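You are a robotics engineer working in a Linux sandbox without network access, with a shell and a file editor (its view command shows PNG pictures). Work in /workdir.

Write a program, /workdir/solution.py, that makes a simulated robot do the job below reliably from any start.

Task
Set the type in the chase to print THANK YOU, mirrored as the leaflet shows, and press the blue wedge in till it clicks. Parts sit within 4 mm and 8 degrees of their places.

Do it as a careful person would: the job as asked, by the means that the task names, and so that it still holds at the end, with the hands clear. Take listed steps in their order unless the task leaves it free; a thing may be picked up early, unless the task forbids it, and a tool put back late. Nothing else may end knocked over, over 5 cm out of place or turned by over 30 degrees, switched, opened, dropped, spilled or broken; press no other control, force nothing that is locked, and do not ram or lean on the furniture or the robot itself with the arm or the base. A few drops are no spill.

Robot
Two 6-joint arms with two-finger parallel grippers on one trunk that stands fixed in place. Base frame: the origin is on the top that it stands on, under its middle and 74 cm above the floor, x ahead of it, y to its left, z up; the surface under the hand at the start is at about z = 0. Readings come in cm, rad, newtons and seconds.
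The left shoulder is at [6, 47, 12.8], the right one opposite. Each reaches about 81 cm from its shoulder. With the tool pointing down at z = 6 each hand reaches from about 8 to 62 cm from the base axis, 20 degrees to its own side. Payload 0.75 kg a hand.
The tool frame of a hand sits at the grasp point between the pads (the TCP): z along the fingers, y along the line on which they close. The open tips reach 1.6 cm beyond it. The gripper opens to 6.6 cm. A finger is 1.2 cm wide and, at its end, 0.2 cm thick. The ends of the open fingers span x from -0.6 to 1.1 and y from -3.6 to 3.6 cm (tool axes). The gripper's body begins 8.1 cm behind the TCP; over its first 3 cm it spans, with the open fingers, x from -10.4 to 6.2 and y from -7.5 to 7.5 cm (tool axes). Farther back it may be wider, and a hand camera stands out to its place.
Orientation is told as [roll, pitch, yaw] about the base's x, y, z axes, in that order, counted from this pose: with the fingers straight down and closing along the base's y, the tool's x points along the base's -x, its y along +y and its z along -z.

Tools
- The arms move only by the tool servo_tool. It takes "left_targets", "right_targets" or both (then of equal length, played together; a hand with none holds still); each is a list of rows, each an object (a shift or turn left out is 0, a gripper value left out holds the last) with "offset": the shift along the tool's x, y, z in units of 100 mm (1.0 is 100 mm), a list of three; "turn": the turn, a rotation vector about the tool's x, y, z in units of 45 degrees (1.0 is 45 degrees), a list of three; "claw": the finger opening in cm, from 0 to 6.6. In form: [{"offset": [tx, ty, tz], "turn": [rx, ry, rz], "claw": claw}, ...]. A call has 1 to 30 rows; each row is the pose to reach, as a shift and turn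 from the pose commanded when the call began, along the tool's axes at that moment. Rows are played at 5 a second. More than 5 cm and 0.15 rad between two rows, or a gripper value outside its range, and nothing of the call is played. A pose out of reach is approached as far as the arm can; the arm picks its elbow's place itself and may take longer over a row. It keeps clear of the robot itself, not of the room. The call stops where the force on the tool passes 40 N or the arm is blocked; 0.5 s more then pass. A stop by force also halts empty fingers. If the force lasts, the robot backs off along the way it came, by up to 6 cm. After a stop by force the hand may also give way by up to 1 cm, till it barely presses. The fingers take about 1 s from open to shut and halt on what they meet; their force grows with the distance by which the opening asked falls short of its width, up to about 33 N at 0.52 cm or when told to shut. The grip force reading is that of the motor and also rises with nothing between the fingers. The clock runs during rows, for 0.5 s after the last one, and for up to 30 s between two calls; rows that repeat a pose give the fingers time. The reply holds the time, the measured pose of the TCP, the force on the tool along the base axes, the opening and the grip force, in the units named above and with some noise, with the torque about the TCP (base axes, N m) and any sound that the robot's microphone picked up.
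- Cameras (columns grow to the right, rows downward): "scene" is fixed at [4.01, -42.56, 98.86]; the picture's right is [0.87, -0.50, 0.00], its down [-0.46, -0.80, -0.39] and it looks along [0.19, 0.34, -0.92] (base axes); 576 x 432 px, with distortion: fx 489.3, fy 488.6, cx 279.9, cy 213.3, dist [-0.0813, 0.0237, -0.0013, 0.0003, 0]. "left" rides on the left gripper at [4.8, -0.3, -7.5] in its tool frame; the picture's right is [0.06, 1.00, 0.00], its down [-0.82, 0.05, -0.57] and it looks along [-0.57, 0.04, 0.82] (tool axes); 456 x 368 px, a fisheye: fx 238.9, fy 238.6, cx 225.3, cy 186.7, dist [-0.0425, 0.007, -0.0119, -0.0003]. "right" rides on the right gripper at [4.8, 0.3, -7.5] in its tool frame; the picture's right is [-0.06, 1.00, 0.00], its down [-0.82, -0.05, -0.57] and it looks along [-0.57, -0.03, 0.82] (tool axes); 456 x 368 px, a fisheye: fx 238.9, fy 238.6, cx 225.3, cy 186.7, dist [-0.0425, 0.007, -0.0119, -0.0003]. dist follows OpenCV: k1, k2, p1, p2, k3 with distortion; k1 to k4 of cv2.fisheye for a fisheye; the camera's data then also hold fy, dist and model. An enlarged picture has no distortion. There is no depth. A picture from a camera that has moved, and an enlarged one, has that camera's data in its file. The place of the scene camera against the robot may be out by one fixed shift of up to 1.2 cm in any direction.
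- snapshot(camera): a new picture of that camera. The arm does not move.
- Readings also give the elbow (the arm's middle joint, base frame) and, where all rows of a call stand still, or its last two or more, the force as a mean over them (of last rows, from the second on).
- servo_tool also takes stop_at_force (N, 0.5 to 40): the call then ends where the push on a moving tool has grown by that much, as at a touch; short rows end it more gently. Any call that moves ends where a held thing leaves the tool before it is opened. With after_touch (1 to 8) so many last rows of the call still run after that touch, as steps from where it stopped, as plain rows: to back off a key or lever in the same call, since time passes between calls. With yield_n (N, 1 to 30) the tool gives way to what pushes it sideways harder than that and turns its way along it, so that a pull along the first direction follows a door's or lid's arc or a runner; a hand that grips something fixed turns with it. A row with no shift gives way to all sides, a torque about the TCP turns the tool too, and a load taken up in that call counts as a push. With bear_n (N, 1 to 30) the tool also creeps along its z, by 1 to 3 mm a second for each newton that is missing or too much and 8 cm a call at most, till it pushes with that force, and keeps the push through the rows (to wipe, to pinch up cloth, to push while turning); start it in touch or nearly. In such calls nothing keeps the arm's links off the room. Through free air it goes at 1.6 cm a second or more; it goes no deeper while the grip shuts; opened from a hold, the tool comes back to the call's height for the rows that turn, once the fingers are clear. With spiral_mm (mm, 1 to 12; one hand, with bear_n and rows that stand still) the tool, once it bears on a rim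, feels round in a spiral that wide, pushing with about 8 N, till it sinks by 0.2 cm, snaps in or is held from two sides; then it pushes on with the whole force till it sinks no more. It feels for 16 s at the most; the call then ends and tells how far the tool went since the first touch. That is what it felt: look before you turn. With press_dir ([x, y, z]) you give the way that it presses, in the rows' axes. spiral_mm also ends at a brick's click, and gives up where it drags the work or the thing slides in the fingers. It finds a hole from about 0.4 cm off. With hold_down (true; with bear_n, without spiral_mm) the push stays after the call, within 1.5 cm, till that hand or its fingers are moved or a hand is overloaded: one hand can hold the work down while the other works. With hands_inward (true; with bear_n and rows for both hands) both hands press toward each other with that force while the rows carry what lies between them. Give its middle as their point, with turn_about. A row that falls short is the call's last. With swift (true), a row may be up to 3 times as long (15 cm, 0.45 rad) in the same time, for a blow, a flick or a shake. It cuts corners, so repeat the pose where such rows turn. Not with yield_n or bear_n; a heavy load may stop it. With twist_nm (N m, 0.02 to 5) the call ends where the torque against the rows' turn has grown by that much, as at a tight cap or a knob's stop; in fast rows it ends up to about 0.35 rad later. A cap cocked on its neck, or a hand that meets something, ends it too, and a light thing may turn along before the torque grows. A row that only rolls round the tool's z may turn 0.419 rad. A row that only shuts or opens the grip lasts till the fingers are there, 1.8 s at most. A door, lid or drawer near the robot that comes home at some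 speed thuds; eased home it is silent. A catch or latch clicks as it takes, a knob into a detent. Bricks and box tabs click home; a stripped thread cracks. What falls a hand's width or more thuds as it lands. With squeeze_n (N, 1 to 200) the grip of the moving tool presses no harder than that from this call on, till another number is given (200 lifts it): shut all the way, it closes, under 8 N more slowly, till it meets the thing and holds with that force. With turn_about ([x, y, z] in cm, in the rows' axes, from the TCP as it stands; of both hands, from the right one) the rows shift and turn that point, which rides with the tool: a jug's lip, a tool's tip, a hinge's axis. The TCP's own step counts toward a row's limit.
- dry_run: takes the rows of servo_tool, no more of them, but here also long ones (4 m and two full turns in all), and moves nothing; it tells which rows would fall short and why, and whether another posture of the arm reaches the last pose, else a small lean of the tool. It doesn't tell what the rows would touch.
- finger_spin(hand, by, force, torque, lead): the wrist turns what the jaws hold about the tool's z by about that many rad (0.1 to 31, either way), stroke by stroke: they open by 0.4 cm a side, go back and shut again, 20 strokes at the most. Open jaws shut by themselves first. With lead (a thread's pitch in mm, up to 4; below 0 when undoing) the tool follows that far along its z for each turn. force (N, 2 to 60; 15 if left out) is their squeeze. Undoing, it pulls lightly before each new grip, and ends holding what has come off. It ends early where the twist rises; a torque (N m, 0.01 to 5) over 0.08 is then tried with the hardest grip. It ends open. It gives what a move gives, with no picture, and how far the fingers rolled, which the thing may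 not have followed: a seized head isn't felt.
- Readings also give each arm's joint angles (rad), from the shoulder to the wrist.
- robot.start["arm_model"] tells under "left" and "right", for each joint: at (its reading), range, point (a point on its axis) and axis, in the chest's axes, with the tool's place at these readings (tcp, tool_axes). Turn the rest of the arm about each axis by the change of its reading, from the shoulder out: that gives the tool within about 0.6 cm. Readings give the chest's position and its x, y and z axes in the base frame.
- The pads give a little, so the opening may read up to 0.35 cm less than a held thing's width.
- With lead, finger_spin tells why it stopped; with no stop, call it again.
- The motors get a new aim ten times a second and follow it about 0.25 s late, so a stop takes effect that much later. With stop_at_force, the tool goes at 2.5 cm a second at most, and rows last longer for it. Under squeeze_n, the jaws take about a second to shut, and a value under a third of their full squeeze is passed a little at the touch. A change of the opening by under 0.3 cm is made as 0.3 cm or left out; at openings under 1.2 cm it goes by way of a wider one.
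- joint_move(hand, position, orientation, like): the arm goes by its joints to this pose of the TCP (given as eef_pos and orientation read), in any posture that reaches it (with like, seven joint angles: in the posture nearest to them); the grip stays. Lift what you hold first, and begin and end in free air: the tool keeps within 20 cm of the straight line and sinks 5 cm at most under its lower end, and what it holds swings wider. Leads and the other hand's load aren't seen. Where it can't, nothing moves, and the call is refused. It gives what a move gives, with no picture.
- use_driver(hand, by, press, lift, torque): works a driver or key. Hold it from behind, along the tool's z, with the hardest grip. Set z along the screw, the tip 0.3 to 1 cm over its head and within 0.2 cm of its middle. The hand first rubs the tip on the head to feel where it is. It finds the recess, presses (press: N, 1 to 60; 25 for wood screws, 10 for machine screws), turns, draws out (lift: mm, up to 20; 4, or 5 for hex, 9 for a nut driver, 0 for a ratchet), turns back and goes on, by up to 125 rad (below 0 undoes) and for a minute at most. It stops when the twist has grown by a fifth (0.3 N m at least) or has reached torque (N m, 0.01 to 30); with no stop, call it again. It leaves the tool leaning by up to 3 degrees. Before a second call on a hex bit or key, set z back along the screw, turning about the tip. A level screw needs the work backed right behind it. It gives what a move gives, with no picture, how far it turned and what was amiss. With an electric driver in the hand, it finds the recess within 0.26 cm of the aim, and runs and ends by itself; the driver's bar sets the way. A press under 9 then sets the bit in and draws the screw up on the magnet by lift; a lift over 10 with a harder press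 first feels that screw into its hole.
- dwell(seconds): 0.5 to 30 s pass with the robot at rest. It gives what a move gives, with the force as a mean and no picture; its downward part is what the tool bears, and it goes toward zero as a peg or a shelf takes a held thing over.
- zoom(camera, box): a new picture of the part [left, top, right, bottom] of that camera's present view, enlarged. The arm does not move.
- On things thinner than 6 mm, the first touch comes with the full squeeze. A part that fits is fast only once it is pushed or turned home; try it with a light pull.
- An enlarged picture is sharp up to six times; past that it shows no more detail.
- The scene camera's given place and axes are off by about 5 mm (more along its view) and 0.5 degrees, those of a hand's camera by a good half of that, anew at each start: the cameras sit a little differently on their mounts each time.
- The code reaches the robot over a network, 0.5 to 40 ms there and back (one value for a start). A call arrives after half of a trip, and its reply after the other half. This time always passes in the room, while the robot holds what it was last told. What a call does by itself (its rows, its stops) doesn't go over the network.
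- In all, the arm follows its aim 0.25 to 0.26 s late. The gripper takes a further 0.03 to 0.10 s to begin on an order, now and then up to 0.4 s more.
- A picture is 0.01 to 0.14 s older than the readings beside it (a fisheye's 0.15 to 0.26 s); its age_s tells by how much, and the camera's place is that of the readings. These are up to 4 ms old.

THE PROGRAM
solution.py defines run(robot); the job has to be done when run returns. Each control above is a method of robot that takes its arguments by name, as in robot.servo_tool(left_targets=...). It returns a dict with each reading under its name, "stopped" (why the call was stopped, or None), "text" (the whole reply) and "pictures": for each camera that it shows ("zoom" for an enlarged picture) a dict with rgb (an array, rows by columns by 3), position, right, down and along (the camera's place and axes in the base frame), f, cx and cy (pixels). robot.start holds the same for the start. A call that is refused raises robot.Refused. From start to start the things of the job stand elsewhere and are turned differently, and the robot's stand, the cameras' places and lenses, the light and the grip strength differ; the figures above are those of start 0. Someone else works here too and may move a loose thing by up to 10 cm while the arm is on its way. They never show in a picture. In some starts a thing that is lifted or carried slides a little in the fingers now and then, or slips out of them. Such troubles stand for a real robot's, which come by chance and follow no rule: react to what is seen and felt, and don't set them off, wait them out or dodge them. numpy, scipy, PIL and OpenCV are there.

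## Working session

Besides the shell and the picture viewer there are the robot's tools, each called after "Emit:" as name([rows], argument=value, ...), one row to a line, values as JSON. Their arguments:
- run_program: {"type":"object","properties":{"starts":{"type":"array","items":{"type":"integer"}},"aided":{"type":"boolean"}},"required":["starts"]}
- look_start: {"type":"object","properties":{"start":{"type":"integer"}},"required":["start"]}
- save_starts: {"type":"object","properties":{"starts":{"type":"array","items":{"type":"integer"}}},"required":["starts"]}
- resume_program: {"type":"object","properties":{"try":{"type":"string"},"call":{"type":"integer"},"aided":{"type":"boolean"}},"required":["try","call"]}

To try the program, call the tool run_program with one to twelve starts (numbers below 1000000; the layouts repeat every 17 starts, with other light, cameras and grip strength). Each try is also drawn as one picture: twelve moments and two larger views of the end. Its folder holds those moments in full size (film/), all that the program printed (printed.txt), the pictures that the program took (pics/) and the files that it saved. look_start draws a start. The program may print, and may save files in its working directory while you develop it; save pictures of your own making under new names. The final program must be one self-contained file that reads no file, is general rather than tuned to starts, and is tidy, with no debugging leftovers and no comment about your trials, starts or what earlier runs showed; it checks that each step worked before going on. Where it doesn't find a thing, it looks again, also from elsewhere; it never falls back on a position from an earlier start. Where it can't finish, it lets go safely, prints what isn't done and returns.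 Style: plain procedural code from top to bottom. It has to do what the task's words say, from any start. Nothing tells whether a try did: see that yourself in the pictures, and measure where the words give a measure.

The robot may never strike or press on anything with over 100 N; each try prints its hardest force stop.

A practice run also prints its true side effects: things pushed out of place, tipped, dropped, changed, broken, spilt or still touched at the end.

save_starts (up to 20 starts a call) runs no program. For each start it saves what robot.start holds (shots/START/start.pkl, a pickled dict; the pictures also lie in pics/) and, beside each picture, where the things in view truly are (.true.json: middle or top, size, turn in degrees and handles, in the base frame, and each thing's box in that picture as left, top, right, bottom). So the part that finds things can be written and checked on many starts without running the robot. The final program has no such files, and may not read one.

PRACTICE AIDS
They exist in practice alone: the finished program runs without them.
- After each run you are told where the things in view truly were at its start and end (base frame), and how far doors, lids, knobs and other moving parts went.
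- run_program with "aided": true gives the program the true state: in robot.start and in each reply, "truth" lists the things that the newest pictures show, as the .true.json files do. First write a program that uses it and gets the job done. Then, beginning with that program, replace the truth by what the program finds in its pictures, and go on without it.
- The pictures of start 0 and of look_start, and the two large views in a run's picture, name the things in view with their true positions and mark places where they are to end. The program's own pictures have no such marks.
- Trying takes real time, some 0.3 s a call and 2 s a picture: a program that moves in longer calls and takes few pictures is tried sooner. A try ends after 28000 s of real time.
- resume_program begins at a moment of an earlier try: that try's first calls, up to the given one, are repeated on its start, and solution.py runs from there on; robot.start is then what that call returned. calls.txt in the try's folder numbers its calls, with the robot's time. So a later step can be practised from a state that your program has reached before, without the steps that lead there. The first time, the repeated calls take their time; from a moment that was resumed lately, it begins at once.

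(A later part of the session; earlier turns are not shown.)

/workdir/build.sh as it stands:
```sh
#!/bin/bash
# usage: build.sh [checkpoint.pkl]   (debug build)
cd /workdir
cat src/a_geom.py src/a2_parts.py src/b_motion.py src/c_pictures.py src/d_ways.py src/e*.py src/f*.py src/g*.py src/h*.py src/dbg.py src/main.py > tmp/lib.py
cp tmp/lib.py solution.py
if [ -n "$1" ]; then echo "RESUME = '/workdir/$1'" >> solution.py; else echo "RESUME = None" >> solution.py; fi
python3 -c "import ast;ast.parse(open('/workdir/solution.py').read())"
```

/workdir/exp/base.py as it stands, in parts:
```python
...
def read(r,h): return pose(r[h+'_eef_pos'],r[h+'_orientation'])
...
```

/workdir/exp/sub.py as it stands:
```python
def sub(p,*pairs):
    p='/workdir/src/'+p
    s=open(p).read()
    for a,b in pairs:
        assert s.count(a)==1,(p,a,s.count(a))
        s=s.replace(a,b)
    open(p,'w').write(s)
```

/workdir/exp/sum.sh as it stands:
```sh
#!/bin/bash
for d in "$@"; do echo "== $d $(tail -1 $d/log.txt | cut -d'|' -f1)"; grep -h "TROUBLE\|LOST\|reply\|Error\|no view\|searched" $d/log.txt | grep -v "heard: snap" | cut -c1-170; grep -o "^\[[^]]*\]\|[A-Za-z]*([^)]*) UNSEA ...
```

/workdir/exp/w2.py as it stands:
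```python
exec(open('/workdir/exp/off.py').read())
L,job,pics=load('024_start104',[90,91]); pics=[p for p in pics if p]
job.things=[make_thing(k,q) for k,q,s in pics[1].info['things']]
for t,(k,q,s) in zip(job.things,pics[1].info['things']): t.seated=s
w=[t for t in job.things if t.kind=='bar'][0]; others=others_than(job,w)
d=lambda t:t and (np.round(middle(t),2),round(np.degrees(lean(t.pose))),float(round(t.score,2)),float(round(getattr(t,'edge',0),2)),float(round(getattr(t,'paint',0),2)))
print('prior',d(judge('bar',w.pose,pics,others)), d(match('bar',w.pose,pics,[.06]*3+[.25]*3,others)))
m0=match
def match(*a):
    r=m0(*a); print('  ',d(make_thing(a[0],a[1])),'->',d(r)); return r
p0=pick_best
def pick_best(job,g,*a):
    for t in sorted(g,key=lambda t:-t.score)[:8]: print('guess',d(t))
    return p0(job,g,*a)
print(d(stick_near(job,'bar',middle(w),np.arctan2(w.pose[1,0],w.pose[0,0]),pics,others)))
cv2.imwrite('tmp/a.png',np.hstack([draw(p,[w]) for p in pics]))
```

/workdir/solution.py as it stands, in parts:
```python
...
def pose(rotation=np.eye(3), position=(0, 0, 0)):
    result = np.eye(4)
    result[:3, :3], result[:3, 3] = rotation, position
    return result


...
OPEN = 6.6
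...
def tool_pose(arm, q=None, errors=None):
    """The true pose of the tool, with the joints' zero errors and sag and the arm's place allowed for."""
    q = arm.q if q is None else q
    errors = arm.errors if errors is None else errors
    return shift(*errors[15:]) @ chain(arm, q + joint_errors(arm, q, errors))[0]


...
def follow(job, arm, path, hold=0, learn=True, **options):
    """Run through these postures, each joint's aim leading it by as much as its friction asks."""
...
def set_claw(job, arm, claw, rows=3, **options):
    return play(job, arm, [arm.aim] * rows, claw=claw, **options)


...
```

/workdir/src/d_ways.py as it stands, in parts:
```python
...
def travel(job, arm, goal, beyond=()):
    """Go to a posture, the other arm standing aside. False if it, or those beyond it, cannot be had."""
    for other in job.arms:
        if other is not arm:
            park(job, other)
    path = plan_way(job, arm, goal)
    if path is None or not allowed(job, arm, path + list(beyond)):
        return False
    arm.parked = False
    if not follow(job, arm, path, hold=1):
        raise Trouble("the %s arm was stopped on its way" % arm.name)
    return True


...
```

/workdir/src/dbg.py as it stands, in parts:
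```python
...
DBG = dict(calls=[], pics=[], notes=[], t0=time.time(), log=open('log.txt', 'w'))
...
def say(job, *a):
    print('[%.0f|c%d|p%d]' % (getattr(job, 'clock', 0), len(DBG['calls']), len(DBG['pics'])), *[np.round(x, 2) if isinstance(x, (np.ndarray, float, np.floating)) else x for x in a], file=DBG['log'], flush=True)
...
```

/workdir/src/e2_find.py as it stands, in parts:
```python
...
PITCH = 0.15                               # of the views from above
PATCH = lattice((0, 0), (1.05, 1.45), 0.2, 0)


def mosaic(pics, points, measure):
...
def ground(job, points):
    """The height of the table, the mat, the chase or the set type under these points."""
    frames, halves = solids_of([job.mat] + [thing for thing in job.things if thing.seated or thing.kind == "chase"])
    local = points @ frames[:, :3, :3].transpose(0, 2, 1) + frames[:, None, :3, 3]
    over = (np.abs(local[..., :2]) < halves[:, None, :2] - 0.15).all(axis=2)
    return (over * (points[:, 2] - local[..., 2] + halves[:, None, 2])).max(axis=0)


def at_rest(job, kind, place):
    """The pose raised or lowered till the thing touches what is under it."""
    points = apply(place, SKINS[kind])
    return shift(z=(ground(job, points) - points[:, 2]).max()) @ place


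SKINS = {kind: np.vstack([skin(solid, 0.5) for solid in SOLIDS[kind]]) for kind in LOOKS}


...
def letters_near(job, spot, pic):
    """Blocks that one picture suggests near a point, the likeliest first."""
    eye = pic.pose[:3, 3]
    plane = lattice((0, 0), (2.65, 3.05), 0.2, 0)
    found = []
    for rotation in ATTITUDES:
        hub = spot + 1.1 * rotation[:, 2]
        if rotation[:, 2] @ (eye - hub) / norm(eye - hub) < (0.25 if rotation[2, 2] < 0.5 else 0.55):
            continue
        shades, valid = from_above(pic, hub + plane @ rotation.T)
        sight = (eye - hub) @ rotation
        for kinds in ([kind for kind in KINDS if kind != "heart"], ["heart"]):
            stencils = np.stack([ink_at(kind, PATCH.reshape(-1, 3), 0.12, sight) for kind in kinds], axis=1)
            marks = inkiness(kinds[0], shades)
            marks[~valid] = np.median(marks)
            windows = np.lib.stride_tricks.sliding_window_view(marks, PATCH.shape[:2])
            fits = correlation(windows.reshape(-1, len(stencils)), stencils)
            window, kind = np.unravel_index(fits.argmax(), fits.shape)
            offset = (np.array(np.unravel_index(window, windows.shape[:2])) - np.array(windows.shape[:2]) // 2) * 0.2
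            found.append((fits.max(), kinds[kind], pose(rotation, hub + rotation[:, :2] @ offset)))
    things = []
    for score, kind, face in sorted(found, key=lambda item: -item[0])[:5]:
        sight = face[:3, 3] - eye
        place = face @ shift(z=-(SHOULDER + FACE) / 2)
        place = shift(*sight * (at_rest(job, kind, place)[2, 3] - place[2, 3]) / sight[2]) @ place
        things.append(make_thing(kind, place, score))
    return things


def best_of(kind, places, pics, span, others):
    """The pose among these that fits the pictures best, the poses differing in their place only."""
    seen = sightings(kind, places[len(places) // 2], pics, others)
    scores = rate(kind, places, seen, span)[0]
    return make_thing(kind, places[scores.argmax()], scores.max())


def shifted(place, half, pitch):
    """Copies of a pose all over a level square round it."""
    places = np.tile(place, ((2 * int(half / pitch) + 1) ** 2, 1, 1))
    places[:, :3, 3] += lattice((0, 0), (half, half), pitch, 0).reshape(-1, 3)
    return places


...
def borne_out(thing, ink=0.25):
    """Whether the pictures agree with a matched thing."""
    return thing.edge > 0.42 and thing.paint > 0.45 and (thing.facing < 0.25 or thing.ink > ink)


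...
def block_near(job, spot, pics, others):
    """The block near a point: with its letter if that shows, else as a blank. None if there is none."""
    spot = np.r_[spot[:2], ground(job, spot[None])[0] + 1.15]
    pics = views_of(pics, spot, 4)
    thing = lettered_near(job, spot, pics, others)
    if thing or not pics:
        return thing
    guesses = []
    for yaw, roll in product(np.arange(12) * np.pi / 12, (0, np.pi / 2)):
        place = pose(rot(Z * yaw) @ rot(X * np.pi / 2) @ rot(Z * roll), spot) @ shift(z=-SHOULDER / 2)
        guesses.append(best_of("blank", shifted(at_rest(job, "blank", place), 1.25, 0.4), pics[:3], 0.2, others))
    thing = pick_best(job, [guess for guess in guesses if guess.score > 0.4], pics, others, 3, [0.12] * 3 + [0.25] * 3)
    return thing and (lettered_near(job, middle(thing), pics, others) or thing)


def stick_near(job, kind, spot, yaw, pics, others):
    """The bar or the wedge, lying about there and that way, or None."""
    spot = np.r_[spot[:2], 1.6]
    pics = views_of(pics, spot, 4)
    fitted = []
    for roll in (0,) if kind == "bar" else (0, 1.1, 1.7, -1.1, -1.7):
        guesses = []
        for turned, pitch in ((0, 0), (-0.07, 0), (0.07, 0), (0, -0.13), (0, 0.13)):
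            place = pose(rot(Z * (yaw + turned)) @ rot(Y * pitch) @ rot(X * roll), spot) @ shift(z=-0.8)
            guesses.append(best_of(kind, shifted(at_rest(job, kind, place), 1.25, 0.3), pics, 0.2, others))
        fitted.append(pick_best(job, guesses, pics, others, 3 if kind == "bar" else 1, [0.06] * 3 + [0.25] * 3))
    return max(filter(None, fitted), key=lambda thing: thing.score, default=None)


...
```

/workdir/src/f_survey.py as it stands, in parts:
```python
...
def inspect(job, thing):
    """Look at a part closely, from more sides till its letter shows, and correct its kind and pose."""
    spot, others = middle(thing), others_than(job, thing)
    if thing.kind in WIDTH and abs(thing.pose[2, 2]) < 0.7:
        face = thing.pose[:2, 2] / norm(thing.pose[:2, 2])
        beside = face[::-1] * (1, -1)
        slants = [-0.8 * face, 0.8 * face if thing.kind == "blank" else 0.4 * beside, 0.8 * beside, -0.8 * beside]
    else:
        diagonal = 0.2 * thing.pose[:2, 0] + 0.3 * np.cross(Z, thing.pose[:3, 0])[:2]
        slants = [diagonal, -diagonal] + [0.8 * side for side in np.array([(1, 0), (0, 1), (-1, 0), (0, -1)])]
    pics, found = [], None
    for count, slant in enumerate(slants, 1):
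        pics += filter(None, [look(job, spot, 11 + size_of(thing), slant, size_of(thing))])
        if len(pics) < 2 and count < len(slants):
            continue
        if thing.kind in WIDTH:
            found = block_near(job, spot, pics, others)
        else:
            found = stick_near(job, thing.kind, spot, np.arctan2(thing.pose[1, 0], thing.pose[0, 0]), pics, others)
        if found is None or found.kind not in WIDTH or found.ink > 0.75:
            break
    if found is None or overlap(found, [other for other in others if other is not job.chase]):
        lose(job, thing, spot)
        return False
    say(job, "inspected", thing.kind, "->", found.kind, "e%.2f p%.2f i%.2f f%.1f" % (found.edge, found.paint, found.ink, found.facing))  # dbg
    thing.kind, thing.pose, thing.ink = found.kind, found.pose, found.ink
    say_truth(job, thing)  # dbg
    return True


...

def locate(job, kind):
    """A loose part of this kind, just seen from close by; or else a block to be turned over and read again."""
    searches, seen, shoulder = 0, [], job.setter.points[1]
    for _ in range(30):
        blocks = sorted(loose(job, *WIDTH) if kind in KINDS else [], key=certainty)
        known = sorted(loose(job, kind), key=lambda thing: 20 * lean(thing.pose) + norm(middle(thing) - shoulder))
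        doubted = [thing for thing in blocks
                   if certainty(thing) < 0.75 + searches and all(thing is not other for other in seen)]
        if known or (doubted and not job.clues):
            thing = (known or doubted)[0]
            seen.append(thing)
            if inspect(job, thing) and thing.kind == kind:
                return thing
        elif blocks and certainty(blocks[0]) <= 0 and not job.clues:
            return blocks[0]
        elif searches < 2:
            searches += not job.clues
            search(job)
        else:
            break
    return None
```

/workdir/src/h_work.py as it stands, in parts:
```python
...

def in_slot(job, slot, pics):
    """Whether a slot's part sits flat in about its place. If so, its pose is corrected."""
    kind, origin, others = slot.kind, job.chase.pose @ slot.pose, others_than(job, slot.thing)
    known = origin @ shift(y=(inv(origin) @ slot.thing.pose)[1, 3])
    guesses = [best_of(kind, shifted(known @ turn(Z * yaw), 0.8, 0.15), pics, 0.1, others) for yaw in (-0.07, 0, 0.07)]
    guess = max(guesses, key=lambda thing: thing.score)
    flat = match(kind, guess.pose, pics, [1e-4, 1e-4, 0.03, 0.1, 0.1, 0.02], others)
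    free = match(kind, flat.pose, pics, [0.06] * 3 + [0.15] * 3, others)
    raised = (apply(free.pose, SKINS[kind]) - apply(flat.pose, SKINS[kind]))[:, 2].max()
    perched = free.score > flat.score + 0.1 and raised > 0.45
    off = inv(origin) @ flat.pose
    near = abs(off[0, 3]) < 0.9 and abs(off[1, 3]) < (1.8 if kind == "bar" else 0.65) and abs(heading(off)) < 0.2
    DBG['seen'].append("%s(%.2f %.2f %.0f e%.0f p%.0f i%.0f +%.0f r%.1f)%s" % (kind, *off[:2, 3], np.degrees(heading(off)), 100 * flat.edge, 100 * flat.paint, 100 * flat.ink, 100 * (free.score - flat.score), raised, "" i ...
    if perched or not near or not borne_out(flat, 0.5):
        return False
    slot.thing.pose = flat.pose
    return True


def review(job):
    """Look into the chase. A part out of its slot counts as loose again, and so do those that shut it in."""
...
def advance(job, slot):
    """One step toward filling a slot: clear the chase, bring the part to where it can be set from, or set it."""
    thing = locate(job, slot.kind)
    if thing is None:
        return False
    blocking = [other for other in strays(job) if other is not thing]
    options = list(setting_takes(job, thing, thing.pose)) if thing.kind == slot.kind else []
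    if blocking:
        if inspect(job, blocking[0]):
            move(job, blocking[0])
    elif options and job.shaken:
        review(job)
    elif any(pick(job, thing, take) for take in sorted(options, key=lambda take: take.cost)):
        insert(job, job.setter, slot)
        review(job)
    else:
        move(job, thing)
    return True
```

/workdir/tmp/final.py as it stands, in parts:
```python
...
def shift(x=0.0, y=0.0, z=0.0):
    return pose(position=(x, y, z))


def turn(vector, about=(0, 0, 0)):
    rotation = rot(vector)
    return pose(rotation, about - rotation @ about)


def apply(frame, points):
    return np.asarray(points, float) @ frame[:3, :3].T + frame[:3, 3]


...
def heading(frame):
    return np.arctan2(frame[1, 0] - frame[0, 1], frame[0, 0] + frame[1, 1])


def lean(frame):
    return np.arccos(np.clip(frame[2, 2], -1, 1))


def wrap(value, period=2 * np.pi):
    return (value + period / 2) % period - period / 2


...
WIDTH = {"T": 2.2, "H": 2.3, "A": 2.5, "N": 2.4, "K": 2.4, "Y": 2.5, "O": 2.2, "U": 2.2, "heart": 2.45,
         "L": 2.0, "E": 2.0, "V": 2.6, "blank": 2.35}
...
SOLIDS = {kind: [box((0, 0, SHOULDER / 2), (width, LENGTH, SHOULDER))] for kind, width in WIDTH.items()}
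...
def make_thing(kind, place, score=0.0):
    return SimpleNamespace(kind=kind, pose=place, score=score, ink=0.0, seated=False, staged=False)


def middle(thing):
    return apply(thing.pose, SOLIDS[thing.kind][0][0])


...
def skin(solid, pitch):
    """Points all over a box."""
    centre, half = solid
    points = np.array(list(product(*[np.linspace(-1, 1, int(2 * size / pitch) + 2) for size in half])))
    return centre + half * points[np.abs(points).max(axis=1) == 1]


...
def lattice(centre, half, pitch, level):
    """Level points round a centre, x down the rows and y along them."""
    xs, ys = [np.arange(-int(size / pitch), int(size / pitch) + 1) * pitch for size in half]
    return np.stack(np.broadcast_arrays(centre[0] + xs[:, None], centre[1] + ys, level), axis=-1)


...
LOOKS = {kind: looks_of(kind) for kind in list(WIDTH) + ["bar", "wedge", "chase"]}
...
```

View /workdir/tmp/a.png

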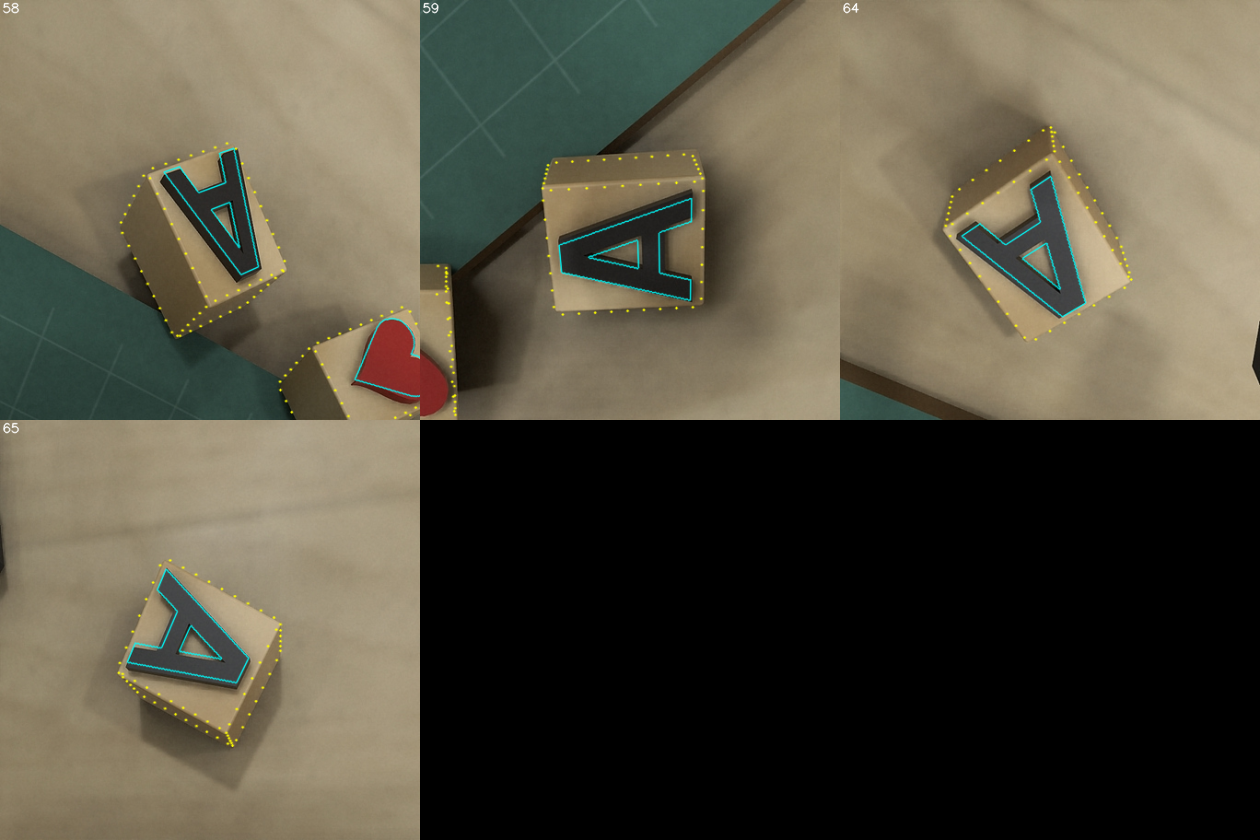

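```bash
cd /workdir && export OMP_NUM_THREADS=1 OPENBLAS_NUM_THREADS=1 && python3 - <<'E'
exec(open('exp/sub.py').read())
sub('e2_find.py',
('''def at_rest(job, kind, place):
    """The pose raised or lowered till the thing touches what is under it."""
    points = apply(place, SKINS[kind])
    return shift(z=(ground(job, points) - points[:, 2]).max()) @ place


SKINS = {kind: np.vstack([skin(solid, 0.5) for solid in SOLIDS[kind]]) for kind in LOOKS}
''','''def at_rest(job, kind, place, share=1):
    """The pose raised or lowered till the thing touches what is under it, or under that share of it."""
    points = apply(place, SKINS[kind])
    probes = share * points + (1 - share) * points.mean(axis=0)
    return shift(z=(ground(job, probes) - points[:, 2]).max()) @ place


def resting(job, kind, place):
    """The poses at which a thing may rest about there: on top of what is round it, or sunk into a gap."""
    high, low = at_rest(job, kind, place), at_rest(job, kind, place, 0.1)
    return [high, low] if high[2, 3] - low[2, 3] > 0.5 else [high]
'''),
('''PATCH = lattice((0, 0), (1.05, 1.45), 0.2, 0)
''','''PATCH = lattice((0, 0), (1.05, 1.45), 0.2, 0)
SKINS = {kind: np.vstack([skin(solid, 0.5) for solid in SOLIDS[kind]]) for kind in LOOKS}
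'''),
('''        place = shift(*sight * (at_rest(job, kind, place)[2, 3] - place[2, 3]) / sight[2]) @ place
        things.append(make_thing(kind, place, score))
''','''        for rest in resting(job, kind, place):
            things.append(make_thing(kind, shift(*sight * (rest[2, 3] - place[2, 3]) / sight[2]) @ place, score))
'''),
('''        guesses.append(best_of("blank", shifted(at_rest(job, "blank", place), 1.25, 0.4), pics[:3], 0.2, others))
''','''        for rest in resting(job, "blank", place):
            guesses.append(best_of("blank", shifted(rest, 1.25, 0.4), pics[:3], 0.2, others))
'''),
('''            guesses.append(best_of(kind, shifted(at_rest(job, kind, place), 1.25, 0.3), pics, 0.2, others))
''','''            guesses += [best_of(kind, shifted(rest, 1.25, 0.3), pics, 0.2, others) for rest in resting(job, kind, place)]
'''))
sub('f_survey.py',
('''        if found is None or found.kind not in WIDTH''','''        found = found or pick_best(job, [thing], pics, others, 1, [0.06] * 3 + [0.2] * 3)
        if found is None or found.kind not in WIDTH'''),
('''def locate(job, kind):
    """A loose part of this kind, just seen from close by; or else a block to be turned over and read again."""
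    searches, seen, shoulder = 0, [], job.setter.points[1]
''','''def locate(job, kind, near):
    """A loose part of this kind, just seen from close by; or else a block to be turned over and read again."""
    searches, seen = 0, []
'''),('middle(thing) - shoulder','middle(thing) - near'))
sub('h_work.py',
('''def in_slot(job, slot, pics):
''','''def about_right(job, slot, place):
    """Whether a part at this pose stands on the chase's floor in about its place."""
    off = inv(job.chase.pose @ slot.pose) @ place
    play = (0.9, 1.9 if slot.kind == "bar" else 0.65, 0.3)
    return (np.abs(off[:3, 3]) < play).all() and lean(off) < 0.15 and abs(wrap(heading(off), np.pi)) < 0.2


def in_slot(job, slot, pics):
'''.replace('play','limits')),
('''    known = origin @ shift(y=(inv(origin) @ slot.thing.pose)[1, 3])
    guesses = [best_of(kind, shifted(known @ turn(Z * yaw), 0.8, 0.15), pics, 0.1, others) for yaw in (-0.07, 0, 0.07)]
''','''    y = (inv(origin) @ slot.thing.pose)[1, 3] / 2
    guesses = [best_of(kind, shifted(origin @ shift(y=y) @ turn(Z * yaw), 0.8 + abs(y), 0.15), pics, 0.1, others)
               for yaw in (-0.07, 0, 0.07)]
'''),
('''    off = inv(origin) @ flat.pose
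    near = abs(off[0, 3]) < 0.9 and abs(off[1, 3]) < (1.8 if kind == "bar" else 0.65) and abs(heading(off)) < 0.2
''','''    off, near = inv(origin) @ flat.pose, about_right(job, slot, flat.pose)  # dbg
'''),
('''    if perched or not near or not borne_out(flat, 0.5):''','''    if perched or not about_right(job, slot, flat.pose) or not borne_out(flat, 0.5):'''),
('''    thing = locate(job, slot.kind)
''','''    thing = locate(job, slot.kind, (job.chase.pose @ slot.pose)[:3, 3])
'''),
('''    if blocking:
        if inspect''','''    there = thing.kind == slot.kind and about_right(job, slot, thing.pose) and (job.locked or thing.kind != "wedge")
    if there and not job.daring:
        thing.seated, slot.thing = True, thing
        review(job)
    elif blocking:
        if inspect'''))
E
./build.sh; python3 final.py tmp/final.py; python3 exp/w2.py; cat exp/r1.py; python3 exp/f3.py 1
```

```text
1078 121 guesses += [best_of(kind, shifted(rest, 1.25, 0.3), pics, 0.2, others) for rest in resting(job, kind, place)]
1916 lines
prior (array([ 31.18, -18.11,   1.92]), 4, 0.71, 0.56, 0.96) (array([ 31.08, -18.08,   1.92]), 1, 0.85, 0.69, 0.96)
guess (array([ 31.18, -18.11,   1.9 ]), 0, 0.98, 0.0, 0.0)
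guess (array([ 31.18, -18.11,   1.9 ]), 0, 0.81, 0.0, 0.0)
guess (array([ 31.18, -18.11,   1.9 ]), 0, 0.81, 0.0, 0.0)
guess (array([ 31.18, -18.11,   2.66]), 7, 0.78, 0.0, 0.0)
guess (array([ 30.88, -18.11,   2.66]), 7, 0.7, 0.0, 0.0)
guess (array([ 30.58, -18.11,   4.04]), 0, 0.47, 0.0, 0.0)
guess (array([ 30.28, -18.11,   4.04]), 0, 0.46, 0.0, 0.0)
guess (array([ 32.08, -17.21,   4.77]), 7, 0.44, 0.0, 0.0)
   (array([ 31.18, -18.11,   1.9 ]), 0, 0.0, 0.0, 0.0) -> (array([ 31.08, -18.08,   1.92]), 1, 0.85, 0.69, 0.96)
   (array([ 31.18, -18.11,   2.66]), 7, 0.0, 0.0, 0.0) -> (array([ 31.08, -18.06,   1.93]), 1, 0.83, 0.68, 0.96)
   (array([ 31.08, -18.08,   1.92]), 1, 0.0, 0.0, 0.0) -> (array([ 31.08, -18.08,   1.92]), 1, 0.85, 0.69, 0.96)
   (array([ 31.08, -18.08,   1.9 ]), 0, 0.0, 0.0, 0.0) -> (array([ 31.07, -18.08,   1.91]), 0, 0.84, 0.69, 0.96)
(array([ 31.07, -18.08,   1.91]), 0, 0.84, 0.69, 0.96)
exec(open('/workdir/exp/off.py').read())
import re
for run in sys.argv[1:]:
    rv=[int(re.search(r'\|p(\d+)',l).group(1)) for l in open('runs/%s/log.txt'%run) if 'review chase' in l]
    for n in (rv if os.environ.get('ALL') else rv[-1:]):
        L,job,pics=load(run,[n-1,n])
        pics=[p for p in pics if p]
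        job.things=[make_thing(k,q) for k,q,s in pics[1].info['things']]
        job.chase=[t for t in job.things if t.kind=='chase'][0]
        job.slots=make_slots(); DBG['seen']=[]
        t0=time.time()
        for t,(k,q,s) in zip(job.things,pics[1].info['things']):
            if s:
                slot=min((sl for sl in job.slots if sl.kind==k),key=lambda sl:norm((job.chase.pose@sl.pose-q)[:3,3])); slot.thing=t; t.seated=True
        for sl in job.slots:
            if sl.thing: in_slot(job,sl,pics)
        print(run,n,'%.1fs'%(time.time()-t0),' '.join(DBG['seen'][-int(os.environ.get('ALL',12)):]))
010_start4 1+46s leaflet 18.1 -91.1 [] | heart90->blank90 d0.2 e0.63 p0.98 i0.00 f0.0
011_start20 1+37s leaflet 17.6 -92.9 [] | H90->blank89 d0.1 e0.67 p0.97 i0.00 f0.0
011_start24 1+39s leaflet 17.9 -94.6 [] | T18->T17 d0.0 e0.55 p0.99 i0.91 f1.9 | N90->blank89 d0.1 e0.64 p0.93 i0.00 f0.0
011_start26 1+34s leaflet 18.5 -90.6 [] | bar90->bar0 d0.1 e0.64 p0.97 i0.00 f0.0
011_start30 1+45s leaflet 18.0 -90.0 -90.0 | heart90->blank89 d0.2 e0.60 p1.00 i0.00 f0.0 | heart90->blank90 d0.2 e0.64 p0.95 i0.00 f0.0
011_start33 1+31s leaflet 18.2 -93.4 [] | N90->blank90 d0.1 e0.61 p0.97 i0.00 f0.0
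```

```bash
cd /workdir && export OMP_NUM_THREADS=1 OPENBLAS_NUM_THREADS=1 && python3 - <<'E'
exec(open('exp/sub.py').read())
sub('e2_find.py',('''            guesses += [best_of(kind, shifted(rest, 1.25, 0.3), pics, 0.2, others) for rest in resting(job, kind, place)]
''','''            for rest in resting(job, kind, place):
                guesses.append(best_of(kind, shifted(rest, 1.25, 0.3), pics, 0.2, others))
'''))
E
./build.sh; ALL=2 python3 exp/r1.py 024_start104 | cut -c1-200;  python3 exp/r1.py 024_start105 024_start106 | cut -c1-600; ls runs/024_start104/ck_*; ./build.sh runs/024_start104/ck_5_1.pkl
```

```text
024_start104 41 0.2s T(-0.00 -0.17 1 e66 p97 i91 +1 r0.1)
024_start104 47 0.5s T(0.04 -0.25 1 e67 p98 i91 +1 r-0.1) H(0.04 -0.15 0 e63 p99 i90 +1 r0.0)
024_start104 56 0.8s H(0.03 -0.11 0 e62 p99 i91 +3 r0.1) A(-0.04 -0.10 -0 e64 p97 i94 +1 r0.0)
024_start104 62 1.1s A(0.04 -0.32 -1 e57 p98 i94 +1 r0.1) N(0.02 -0.16 0 e62 p98 i93 +3 r-0.1)
024_start104 68 1.3s N(0.04 -0.05 -0 e59 p98 i89 +1 r-0.0) K(-0.02 -0.14 -1 e59 p97 i89 +4 r0.0)
024_start104 75 1.6s K(0.00 -0.17 -1 e59 p97 i89 +4 r0.1) bar(-0.11 -1.57 0 e66 p95 i0 +1 r0.1)
024_start104 81 1.7s bar(-0.07 -0.17 -0 e63 p91 i0 +11 r0.2) heart(-0.04 -0.14 0 e65 p99 i94 +0 r0.1)
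024_start104 83 1.6s bar(-0.03 0.02 1 e63 p90 i0 +5 r0.2) heart(-0.01 -0.02 -0 e66 p98 i95 +0 r0.0)
024_start105 147 2.6s T(-0.07 -0.07 -0 e77 p96 i92 +2 r-0.0) H(-0.03 -0.08 -0 e75 p96 i91 +2 r-0.0) A(-0.09 -0.09 0 e73 p95 i93 +4 r0.2) N(-0.04 -0.07 0 e73 p93 i93 +1 r0.0) K(-0.03 -0.07 -0 e67 p91 i92 +7 r0.0) bar(-0.11 -0.10 0 e74 p84 i0 +1 r0.2) heart(-0.04 -0.07 0 e72 p98 i97 +0 r0.0) Y(-0.01 -0.06 0 e67 p97 i93 +7 r0.0) O(-0.08 -0.05 0 e70 p98 i89 +1 r-0.0) U(-0.03 -0.05 0 e74 p99 i92 +2 r0.0) heart(-0.12 -0.05 0 e75 p97 i96 +5 r0.0) wedge(-0.17 -0.18 0 e59 p69 i0 +2 r0.1)
024_start106 127 2.6s T(0.06 -0.01 1 e74 p93 i91 +1 r0.1) H(0.10 -0.02 0 e69 p96 i91 +3 r0.2) A(0.13 -0.04 1 e66 p94 i91 +3 r0.2) N(0.13 -0.06 0 e68 p95 i88 +1 r0.2) K(0.06 -0.07 0 e69 p94 i91 +4 r0.2) bar(0.06 -0.08 0 e73 p93 i0 +4 r0.3) heart(0.10 -0.04 1 e70 p95 i96 +3 r0.2) Y(0.13 -0.03 0 e64 p93 i94 +6 r0.1) O(0.06 -0.04 0 e66 p91 i91 +4 r0.3) U(0.11 -0.04 0 e67 p92 i93 +4 r0.1) heart(0.05 -0.05 -0 e70 p94 i95 +4 r0.1) wedge(0.01 -0.15 0 e63 p80 i0 +5 r0.2)
runs/024_start104/ck_0_0.pkl
runs/024_start104/ck_1_0.pkl
runs/024_start104/ck_2_0.pkl
runs/024_start104/ck_2_1.pkl
runs/024_start104/ck_3_0.pkl
runs/024_start104/ck_4_0.pkl
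runs/024_start104/ck_5_0.pkl
runs/024_start104/ck_5_1.pkl
runs/024_start104/ck_6_0.pkl
```

Emit:
resume_program(try="024_start104", call=371)

```text
start 104: the program ran to its end; ended at 1081 s after 246 calls; force stops 0; side effects: none; picture: runs/025_start104/film.png
truly, at the start (base frame, cm): letter t type block middle [28.6, 0.5, 2.0], turned -85.0 degrees; letter h type block middle [25.0, -48.3, 2.0], turned 2.0 degrees; letter a type block middle [17.3, -37.1, 1.7], turned 149.0 degrees; letter n type block middle [34.7, 0.1, 2.0], turned -144.0 degrees; letter k type block middle [21.8, -29.4, 2.0], turned 63.0 degrees; heart type block middle [34.9, -7.2, 2.0], turned -27.0 degrees; letter y type block middle [27.3, 12.5, 2.0], turned -49.0 degrees; letter o type block middle [21.6, 3.4, 2.0], turned 180.0 degrees; letter u type block middle [36.0, 11.7, 2.0], turned 50.0 degrees; heart type block middle [41.5, 4.4, 2.0], turned -118.0 degrees; walnut spacing bar middle [39.9, -19.6, 1.6], turned 82.0 degrees; blue locking wedge middle [42.3, -38.0, 2.4], turned -92.0 degrees; steel chase middle [29.3, -18.0, 1.6], turned -90.0 degrees; type project board middle [32.5, -18.0, 0.4], turned -90.0 degrees; letter v type block middle [23.0, -4.5, 2.0], turned -86.0 degrees; letter l type block middle [29.2, -31.5, 2.0], turned -176.0 degrees
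truly, at the end (base frame, cm): letter t type block middle [33.4, -23.0, 2.3], turned -90.0 degrees; letter h type block middle [33.3, -20.7, 2.3], turned 90.0 degrees; letter a type block middle [33.3, -18.3, 2.3], turned -90.0 degrees; letter n type block middle [33.3, -15.9, 2.3], turned 90.0 degrees; letter k type block middle [33.3, -13.4, 2.3], turned -90.0 degrees; heart type block middle [28.7, -22.9, 2.3], turned -90.0 degrees; letter y type block middle [28.7, -20.4, 2.3], turned -90.0 degrees; letter o type block middle [28.7, -18.0, 2.3], turned -90.0 degrees; letter u type block middle [28.7, -15.8, 2.3], turned -90.0 degrees; heart type block middle [28.7, -13.5, 2.3], turned -90.0 degrees; walnut spacing bar middle [31.0, -18.1, 1.9], turned -90.0 degrees; blue locking wedge middle [26.3, -18.1, 2.7], turned 90.0 degrees; letter e type block middle [23.0, -43.9, 2.0], turned 1.0 degrees; letter l type block middle [29.2, -31.5, 2.0], turned -176.0 degrees; steel chase middle [29.5, -18.1, 1.6], turned -90.0 degrees; type project board middle [32.5, -18.0, 0.4], turned -90.0 degrees
THANK YOU is set and the wedge has clicked in
real 517 cpu 38 mem 117
```

```bash
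cd /workdir && cat >> src/dbg.py <<'E'
INJECT = 0
def dbg_drop(job, arm, path):
    if not (INJECT and arm.held and path): return path
    rng = DBG.setdefault('rng', np.random.default_rng(int(abs(job.arms[0].errors[0]) * 1e7)))
    if rng.random() > INJECT or DBG.get('drops', 0) >= 4: return path
    DBG['drops'] = DBG.get('drops', 0) + 1
    i = min(len(path) - 1, int(rng.random() ** 0.6 * len(path) * 1.1))
    if i: follow(job, arm, path[:i])
    say(job, 'INJECTED DROP', arm.held.kind, tool_pose(arm)[:3, 3] - job.chase.pose[:3, 3])
    set_claw(job, arm, min(OPEN, arm.opening + 0.8), rows=2); set_claw(job, arm, 0, rows=4)
    return path[i:]
E
python3 - <<'E'
exec(open('/workdir/exp/sub.py').read())
sub('d_ways.py',('''    arm.parked = False
''','''    arm.parked = False
    path = dbg_drop(job, arm, path)  # dbg
'''))
E
./build.sh && echo "INJECT = 0.15" >> solution.py; sed -i 's/TROUBLE\\|/TROUBLE\\|INJECT\\|/; s/cut -c1-170/cut -c1-130/' exp/sum.sh
```

```text
(no output)
```

Emit:
run_program(starts=[45,46,47,48,49,50], aided=true)

```text
start 45: the program ran to its end; ended at 2019 s after 1095 calls; force stops 0; side effects: none; picture: runs/026_start45/film.png
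truly, at the start (base frame, cm): letter t type block middle [20.4, 21.0, 2.0], turned 154.0 degrees; letter h type block middle [32.2, -27.2, 2.0], turned -61.0 degrees; letter a type block middle [20.5, -19.3, 2.0], turned 3.0 degrees; letter n type block middle [17.6, -5.3, 1.7], turned -89.0 degrees; letter k type block middle [29.2, -33.7, 2.0], turned -25.0 degrees; heart type block middle [18.8, -30.4, 2.0], turned 17.0 degrees; letter y type block middle [18.7, 28.5, 2.0], turned -30.0 degrees; letter o type block middle [36.0, 16.9, 2.0], turned -5.0 degrees; letter u type block middle [35.1, 28.1, 2.0], turned 1.0 degrees; heart type block middle [25.8, 26.0, 2.0], turned -137.0 degrees; walnut spacing bar middle [36.5, -23.0, 1.6], turned -88.0 degrees; blue locking wedge middle [42.5, -5.9, 1.6], turned 116.0 degrees; letter e type block middle [23.0, -28.9, 2.0], turned 1.0 degrees; letter l type block middle [29.2, -16.5, 2.0], turned -176.0 degrees; letter v type block middle [23.0, 10.5, 2.0], turned -86.0 degrees
truly, at the end (base frame, cm): letter t type block middle [33.2, -7.9, 2.3], turned -90.0 degrees; letter h type block middle [33.2, -5.6, 2.3], turned -90.0 degrees; letter a type block middle [33.2, -3.2, 2.3], turned -90.0 degrees; letter n type block middle [33.2, -0.8, 2.3], turned -90.0 degrees; letter k type block middle [33.2, 1.6, 2.3], turned -90.0 degrees; heart type block middle [28.6, -7.8, 2.3], turned -90.0 degrees; letter y type block middle [28.6, -5.3, 2.3], turned -90.0 degrees; letter o type block middle [28.6, -2.9, 2.3], turned 90.0 degrees; letter u type block middle [28.6, -0.7, 2.3], turned -90.0 degrees; heart type block middle [28.6, 1.6, 2.3], turned -90.0 degrees; walnut spacing bar middle [30.9, -2.9, 1.9],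 turned 90.0 degrees; blue locking wedge middle [26.2, -3.0, 2.7], turned -90.0 degrees; letter e type block middle [23.0, -28.9, 2.0], turned 1.0 degrees; letter l type block middle [29.2, -16.5, 2.0], turned -176.0 degrees
setting the T: the part cannot be put down there
setting the T: the part has been moved
setting the N: the part cannot be put down there
setting the heart: no way to move the heart
setting the wedge: the part cannot be put down there
THANK YOU is set and the wedge has clicked in
real 1406 cpu 241 mem 272

start 46: the program ran to its end; ended at 2014 s after 1076 calls; force stops 0; side effects: none; picture: runs/026_start46/film.png
truly, at the start (base frame, cm): letter t type block middle [16.4, -20.5, 1.1], turned 162.0 degrees; letter h type block middle [35.0, -51.6, 1.6], turned -44.0 degrees; letter a type block middle [28.7, -50.9, 1.7], turned 143.0 degrees; letter n type block middle [17.3, 4.9, 1.6], turned 144.0 degrees; letter k type block middle [20.2, -29.9, 2.0], turned 49.0 degrees; heart type block middle [49.3, -41.0, 1.2], turned -64.0 degrees; letter y type block middle [37.0, 12.7, 2.0], turned 100.0 degrees; letter o type block middle [29.1, 13.6, 2.0], turned 4.0 degrees; letter u type block middle [22.5, 2.5, 2.0], turned -77.0 degrees; heart type block middle [36.1, 6.1, 2.0], turned 79.0 degrees; walnut spacing bar middle [36.5, -38.0, 1.6], turned -88.0 degrees; blue locking wedge middle [42.3, -38.0, 2.4], turned -92.0 degrees; letter l type block middle [29.2, -31.5, 2.0], turned -176.0 degrees; steel chase middle [29.3, -18.0, 1.6], turned -90.0 degrees; type project board middle [32.5, -18.0, 0.4], turned -90.0 degrees; type setting leaflet middle [61.1, -20.7, 13.3], turned -88.0 degrees
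truly, at the end (base frame, cm): letter t type block middle [33.2, -23.0, 2.3], turned -90.0 degrees; letter h type block middle [33.2, -20.7, 2.3], turned 90.0 degrees; letter a type block middle [33.2, -18.3, 2.3], turned -90.0 degrees; letter n type block middle [33.2, -15.9, 2.3], turned -90.0 degrees; letter k type block middle [33.2, -13.4, 2.3], turned -90.0 degrees; heart type block middle [28.6, -22.8, 2.3], turned -90.0 degrees; letter y type block middle [28.6, -20.4, 2.3], turned -90.0 degrees; letter o type block middle [28.6, -18.0, 2.3], turned 90.0 degrees; letter u type block middle [28.6, -15.8, 2.3], turned -90.0 degrees; heart type block middle [28.6, -13.5, 2.3], turned -90.0 degrees; walnut spacing bar middle [30.9, -18.2, 1.9], turned 90.0 degrees; blue locking wedge middle [26.2, -18.1, 2.7], turned 90.0 degrees; letter e type block middle [23.0, -43.9, 2.0], turned 1.0 degrees; letter l type block middle [29.2, -31.5, 2.0], turned -176.0 degrees; steel chase middle [29.4, -18.1, 1.6], turned -90.0 degrees; type project board middle [32.5, -18.0, 0.4], turned -90.0 degrees
setting the N: the part cannot be put down there
setting the K: the K has left the fingers
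setting the K: the part cannot be put down there
setting the heart: the part cannot be put down there
THANK YOU is set and the wedge has clicked in
real 1418 cpu 260 mem 267

start 47: the program ran to its end; ended at 1622 s after 900 calls; force stops 0; side effects: none; picture: runs/026_start47/film.png
truly, at the start (base frame, cm): letter t type block middle [36.4, 13.6, 2.0], turned -99.0 degrees; letter h type block middle [27.2, -42.2, 2.0], turned 79.0 degrees; letter a type block middle [35.0, -41.7, 2.0], turned 49.0 degrees; letter n type block middle [19.0, 15.4, 1.6], turned -168.0 degrees; letter k type block middle [17.1, -14.6, 1.6], turned -58.0 degrees; heart type block middle [31.6, -52.2, 1.2], turned -103.0 degrees; letter y type block middle [19.0, 2.7, 2.0], turned -139.0 degrees; letter o type block middle [35.4, 8.6, 2.0], turned 135.0 degrees; letter u type block middle [29.5, -7.5, 2.0], turned 14.0 degrees; heart type block middle [15.7, 8.2, 1.2], turned 105.0 degrees; walnut spacing bar middle [43.9, -25.0, 1.6], turned 134.0 degrees; blue locking wedge middle [43.3, -37.7, 1.6], turned -80.0 degrees; letter v type block middle [23.0, -4.5, 2.0], turned -86.0 degrees; steel chase middle [29.3, -18.0, 1.6], turned -90.0 degrees; type project board middle [32.5, -18.0, 0.4], turned -90.0 degrees; type setting leaflet middle [60.1, -21.9, 13.3], turned -90.0 degrees
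truly, at the end (base frame, cm): letter t type block middle [33.2, -22.9, 2.3], turned -90.0 degrees; letter h type block middle [33.2, -20.6, 2.3], turned 90.0 degrees; letter a type block middle [33.2, -18.2, 2.3], turned -90.0 degrees; letter n type block middle [33.2, -15.7, 2.3], turned 90.0 degrees; letter k type block middle [33.2, -13.3, 2.3], turned -90.0 degrees; heart type block middle [28.6, -22.8, 2.3], turned -90.0 degrees; letter y type block middle [28.6, -20.3, 2.3], turned -90.0 degrees; letter o type block middle [28.6, -17.9, 2.3], turned 90.0 degrees; letter u type block middle [28.6, -15.7, 2.3], turned -90.0 degrees; heart type block middle [28.6, -13.3, 2.3], turned -90.0 degrees; walnut spacing bar middle [30.9, -18.1, 1.9], turned -90.0 degrees; blue locking wedge middle [26.2, -18.0, 2.7], turned 90.0 degrees; letter e type block middle [23.0, -43.9, 2.0], turned 1.0 degrees; letter l type block middle [29.2, -31.5, 2.0], turned -176.0 degrees; steel chase middle [29.4, -18.0, 1.6], turned -90.0 degrees; type project board middle [32.5, -18.0, 0.4], turned -90.0 degrees
setting the A: the A has left the fingers
setting the N: the part cannot be put down there
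setting the O: the part is not in the fingers
THANK YOU is set and the wedge has clicked in
real 1161 cpu 181 mem 267

start 48: the program ran to its end; ended at 1335 s after 744 calls; force stops 0; side effects: none; picture: runs/026_start48/film.png
truly, at the start (base frame, cm): letter t type block middle [35.9, 26.9, 2.0], turned -38.0 degrees; letter h type block middle [33.3, -32.3, 1.5], turned 175.0 degrees; letter a type block middle [14.2, 6.0, 2.0], turned -141.0 degrees; letter n type block middle [31.0, 13.1, 2.0], turned -115.0 degrees; letter k type block middle [25.2, -24.1, 2.0], turned 2.0 degrees; heart type block middle [14.7, -7.4, 2.0], turned 94.0 degrees; letter y type block middle [20.0, 26.7, 2.0], turned -122.0 degrees; letter o type block middle [19.7, 33.0, 2.0], turned 139.0 degrees; letter u type block middle [12.4, -3.2, 1.2], turned 2.0 degrees; heart type block middle [30.7, 35.6, 1.5], turned -6.0 degrees; walnut spacing bar middle [31.5, -18.0, 1.6], turned -88.0 degrees; blue locking wedge middle [37.7, -11.4, 1.6], turned 69.0 degrees; letter e type block middle [18.0, -23.9, 2.0], turned 1.0 degrees; letter v type block middle [18.0, 15.5, 2.0], turned -86.0 degrees; letter l type block middle [24.2, -11.5, 2.0], turned -176.0 degrees
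truly, at the end (base frame, cm): letter t type block middle [28.3, -3.1, 2.3], turned -90.0 degrees; letter h type block middle [28.3, -0.9, 2.3], turned 90.0 degrees; letter a type block middle [28.3, 1.5, 2.3], turned -90.0 degrees; letter n type block middle [28.3, 3.9, 2.3], turned 90.0 degrees; letter k type block middle [28.3, 6.4, 2.3], turned -90.0 degrees; heart type block middle [23.7, -3.0, 2.3], turned -90.0 degrees; letter y type block middle [23.7, -0.5, 2.3], turned -90.0 degrees; letter o type block middle [23.7, 1.8, 2.3], turned -90.0 degrees; letter u type block middle [23.7, 4.0, 2.3], turned -90.0 degrees; heart type block middle [23.7, 6.5, 2.3], turned -90.0 degrees; walnut spacing bar middle [26.0, 1.7, 1.9], turned 90.0 degrees; blue locking wedge middle [21.3, 1.8, 2.7], turned -90.0 degrees; letter e type block middle [18.0, -23.9, 2.0], turned 1.0 degrees
setting the H: the part cannot be put down there
setting the bar: the part cannot be put down there
setting the bar: no way to move the bar
setting the bar: no way to move the bar
setting the bar: no way to move the bar
setting the bar: no way to move the bar
setting the bar: no way to move the bar
THANK YOU is set and the wedge has clicked in
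real 952 cpu 137 mem 267

start 49: the program ran to its end; ended at 668 s after 375 calls; force stops 0; side effects: none; picture: runs/026_start49/film.png
truly, at the start (base frame, cm): letter t type block middle [17.6, 1.4, 1.7], turned -71.0 degrees; letter h type block middle [42.2, -31.8, 2.0], turned 81.0 degrees; letter a type block middle [36.3, -39.1, 2.0], turned 128.0 degrees; letter n type block middle [16.8, 12.0, 1.5], turned 25.0 degrees; letter k type block middle [30.2, -33.5, 2.0], turned -31.0 degrees; heart type block middle [37.6, -34.0, 2.0], turned -169.0 degrees; letter y type block middle [19.9, -9.6, 2.0], turned -176.0 degrees; letter o type block middle [38.6, 15.7, 2.0], turned -136.0 degrees; letter u type block middle [32.9, 8.0, 2.0], turned -34.0 degrees; heart type block middle [18.9, -4.4, 2.0], turned -57.0 degrees; walnut spacing bar middle [44.0, -22.2, 1.6], turned -99.0 degrees; blue locking wedge middle [38.1, -14.2, 1.6], turned -88.0 degrees; letter l type block middle [29.2, -21.5, 2.0], turned -176.0 degrees; steel chase middle [29.3, -8.0, 1.6], turned -90.0 degrees; type project board middle [32.5, -8.0, 0.4], turned -90.0 degrees; letter v type block middle [23.0, 5.5, 2.0], turned -86.0 degrees
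truly, at the end (base frame, cm): letter t type block middle [19.7, -6.7, 1.9], turned -159.0 degrees; letter h type block middle [43.5, -34.6, 2.0], turned 82.0 degrees; letter a type block middle [36.3, -39.1, 2.0], turned 128.0 degrees; letter n type block middle [16.8, 12.0, 1.5], turned 25.0 degrees; letter k type block middle [30.2, -33.5, 2.0], turned -31.0 degrees; heart type block middle [37.6, -34.0, 2.0], turned -169.0 degrees; letter y type block middle [19.9, -9.6, 2.0], turned -175.0 degrees; letter o type block middle [38.6, 15.7, 2.0], turned -136.0 degrees; letter u type block middle [32.9, 8.0, 2.0], turned -34.0 degrees; heart type block middle [18.0, -4.2, 1.9], turned -60.0 degrees; walnut spacing bar middle [44.0, -22.2, 1.6], turned -99.0 degrees; blue locking wedge middle [38.1, -14.2, 1.6], turned -88.0 degrees; letter e type block middle [23.0, -33.9, 2.0], turned 1.0 degrees; letter l type block middle [29.2, -21.5, 2.0], turned -176.0 degrees
setting the T: the part cannot be put down there
stopping: the T is not to be found
not set: T, H, A, N, K, bar, heart, Y, O, U, heart, wedge
real 502 cpu 97 mem 267

start 50: the program ran to its end; ended at 1430 s after 802 calls; force stops 0; side effects: none; picture: runs/026_start50/film.png
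truly, at the start (base frame, cm): letter t type block middle [28.1, 7.8, 2.0], turned 120.0 degrees; letter h type block middle [19.8, -7.3, 2.0], turned -162.0 degrees; letter a type block middle [18.9, -26.2, 2.0], turned 170.0 degrees; letter n type block middle [16.1, -14.3, 1.2], turned -111.0 degrees; letter k type block middle [17.5, -32.4, 1.7], turned 113.0 degrees; heart type block middle [37.9, -38.3, 2.0], turned 118.0 degrees; letter y type block middle [19.5, 18.1, 2.0], turned 35.0 degrees; letter o type block middle [34.1, 23.4, 2.0], turned 75.0 degrees; letter u type block middle [35.6, 9.6, 2.0], turned 95.0 degrees; heart type block middle [41.7, 15.5, 2.0], turned -107.0 degrees; walnut spacing bar middle [42.8, -28.5, 1.6], turned -96.0 degrees; blue locking wedge middle [42.0, -15.1, 1.6], turned 93.0 degrees; steel chase middle [29.3, -8.0, 1.6], turned -90.0 degrees; type project board middle [32.5, -8.0, 0.4], turned -90.0 degrees; letter l type block middle [29.2, -21.5, 2.0], turned -176.0 degrees; letter v type block middle [23.0, 5.5, 2.0], turned -86.0 degrees
truly, at the end (base frame, cm): letter t type block middle [34.1, -12.7, 2.3], turned -89.0 degrees; letter h type block middle [34.0, -10.4, 2.3], turned -89.0 degrees; letter a type block middle [34.0, -8.0, 2.3], turned -89.0 degrees; letter n type block middle [34.0, -5.6, 2.3], turned 91.0 degrees; letter k type block middle [34.0, -3.2, 2.3], turned -89.0 degrees; heart type block middle [37.9, -38.3, 2.0], turned 118.0 degrees; letter y type block middle [19.5, 18.1, 2.0], turned 35.0 degrees; letter o type block middle [34.1, 23.4, 2.0], turned 75.0 degrees; letter u type block middle [35.6, 9.6, 2.0], turned 95.0 degrees; heart type block middle [41.7, 15.5, 2.0], turned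 -107.0 degrees; walnut spacing bar middle [31.6, -7.8, 1.9], turned 90.0 degrees; blue locking wedge middle [42.0, -15.1, 1.6], turned 93.0 degrees; letter e type block middle [23.0, -33.9, 2.0], turned 1.0 degrees; letter l type block middle [29.2, -21.5, 2.0], turned -176.0 degrees
setting the N: the N has slid in the fingers
setting the N: the N has slid in the fingers
setting the bar: the bar has left the fingers
stopping: the bar is not to be found
not set: bar, heart, Y, O, U, heart, wedge
real 951 cpu 141 mem 270
```

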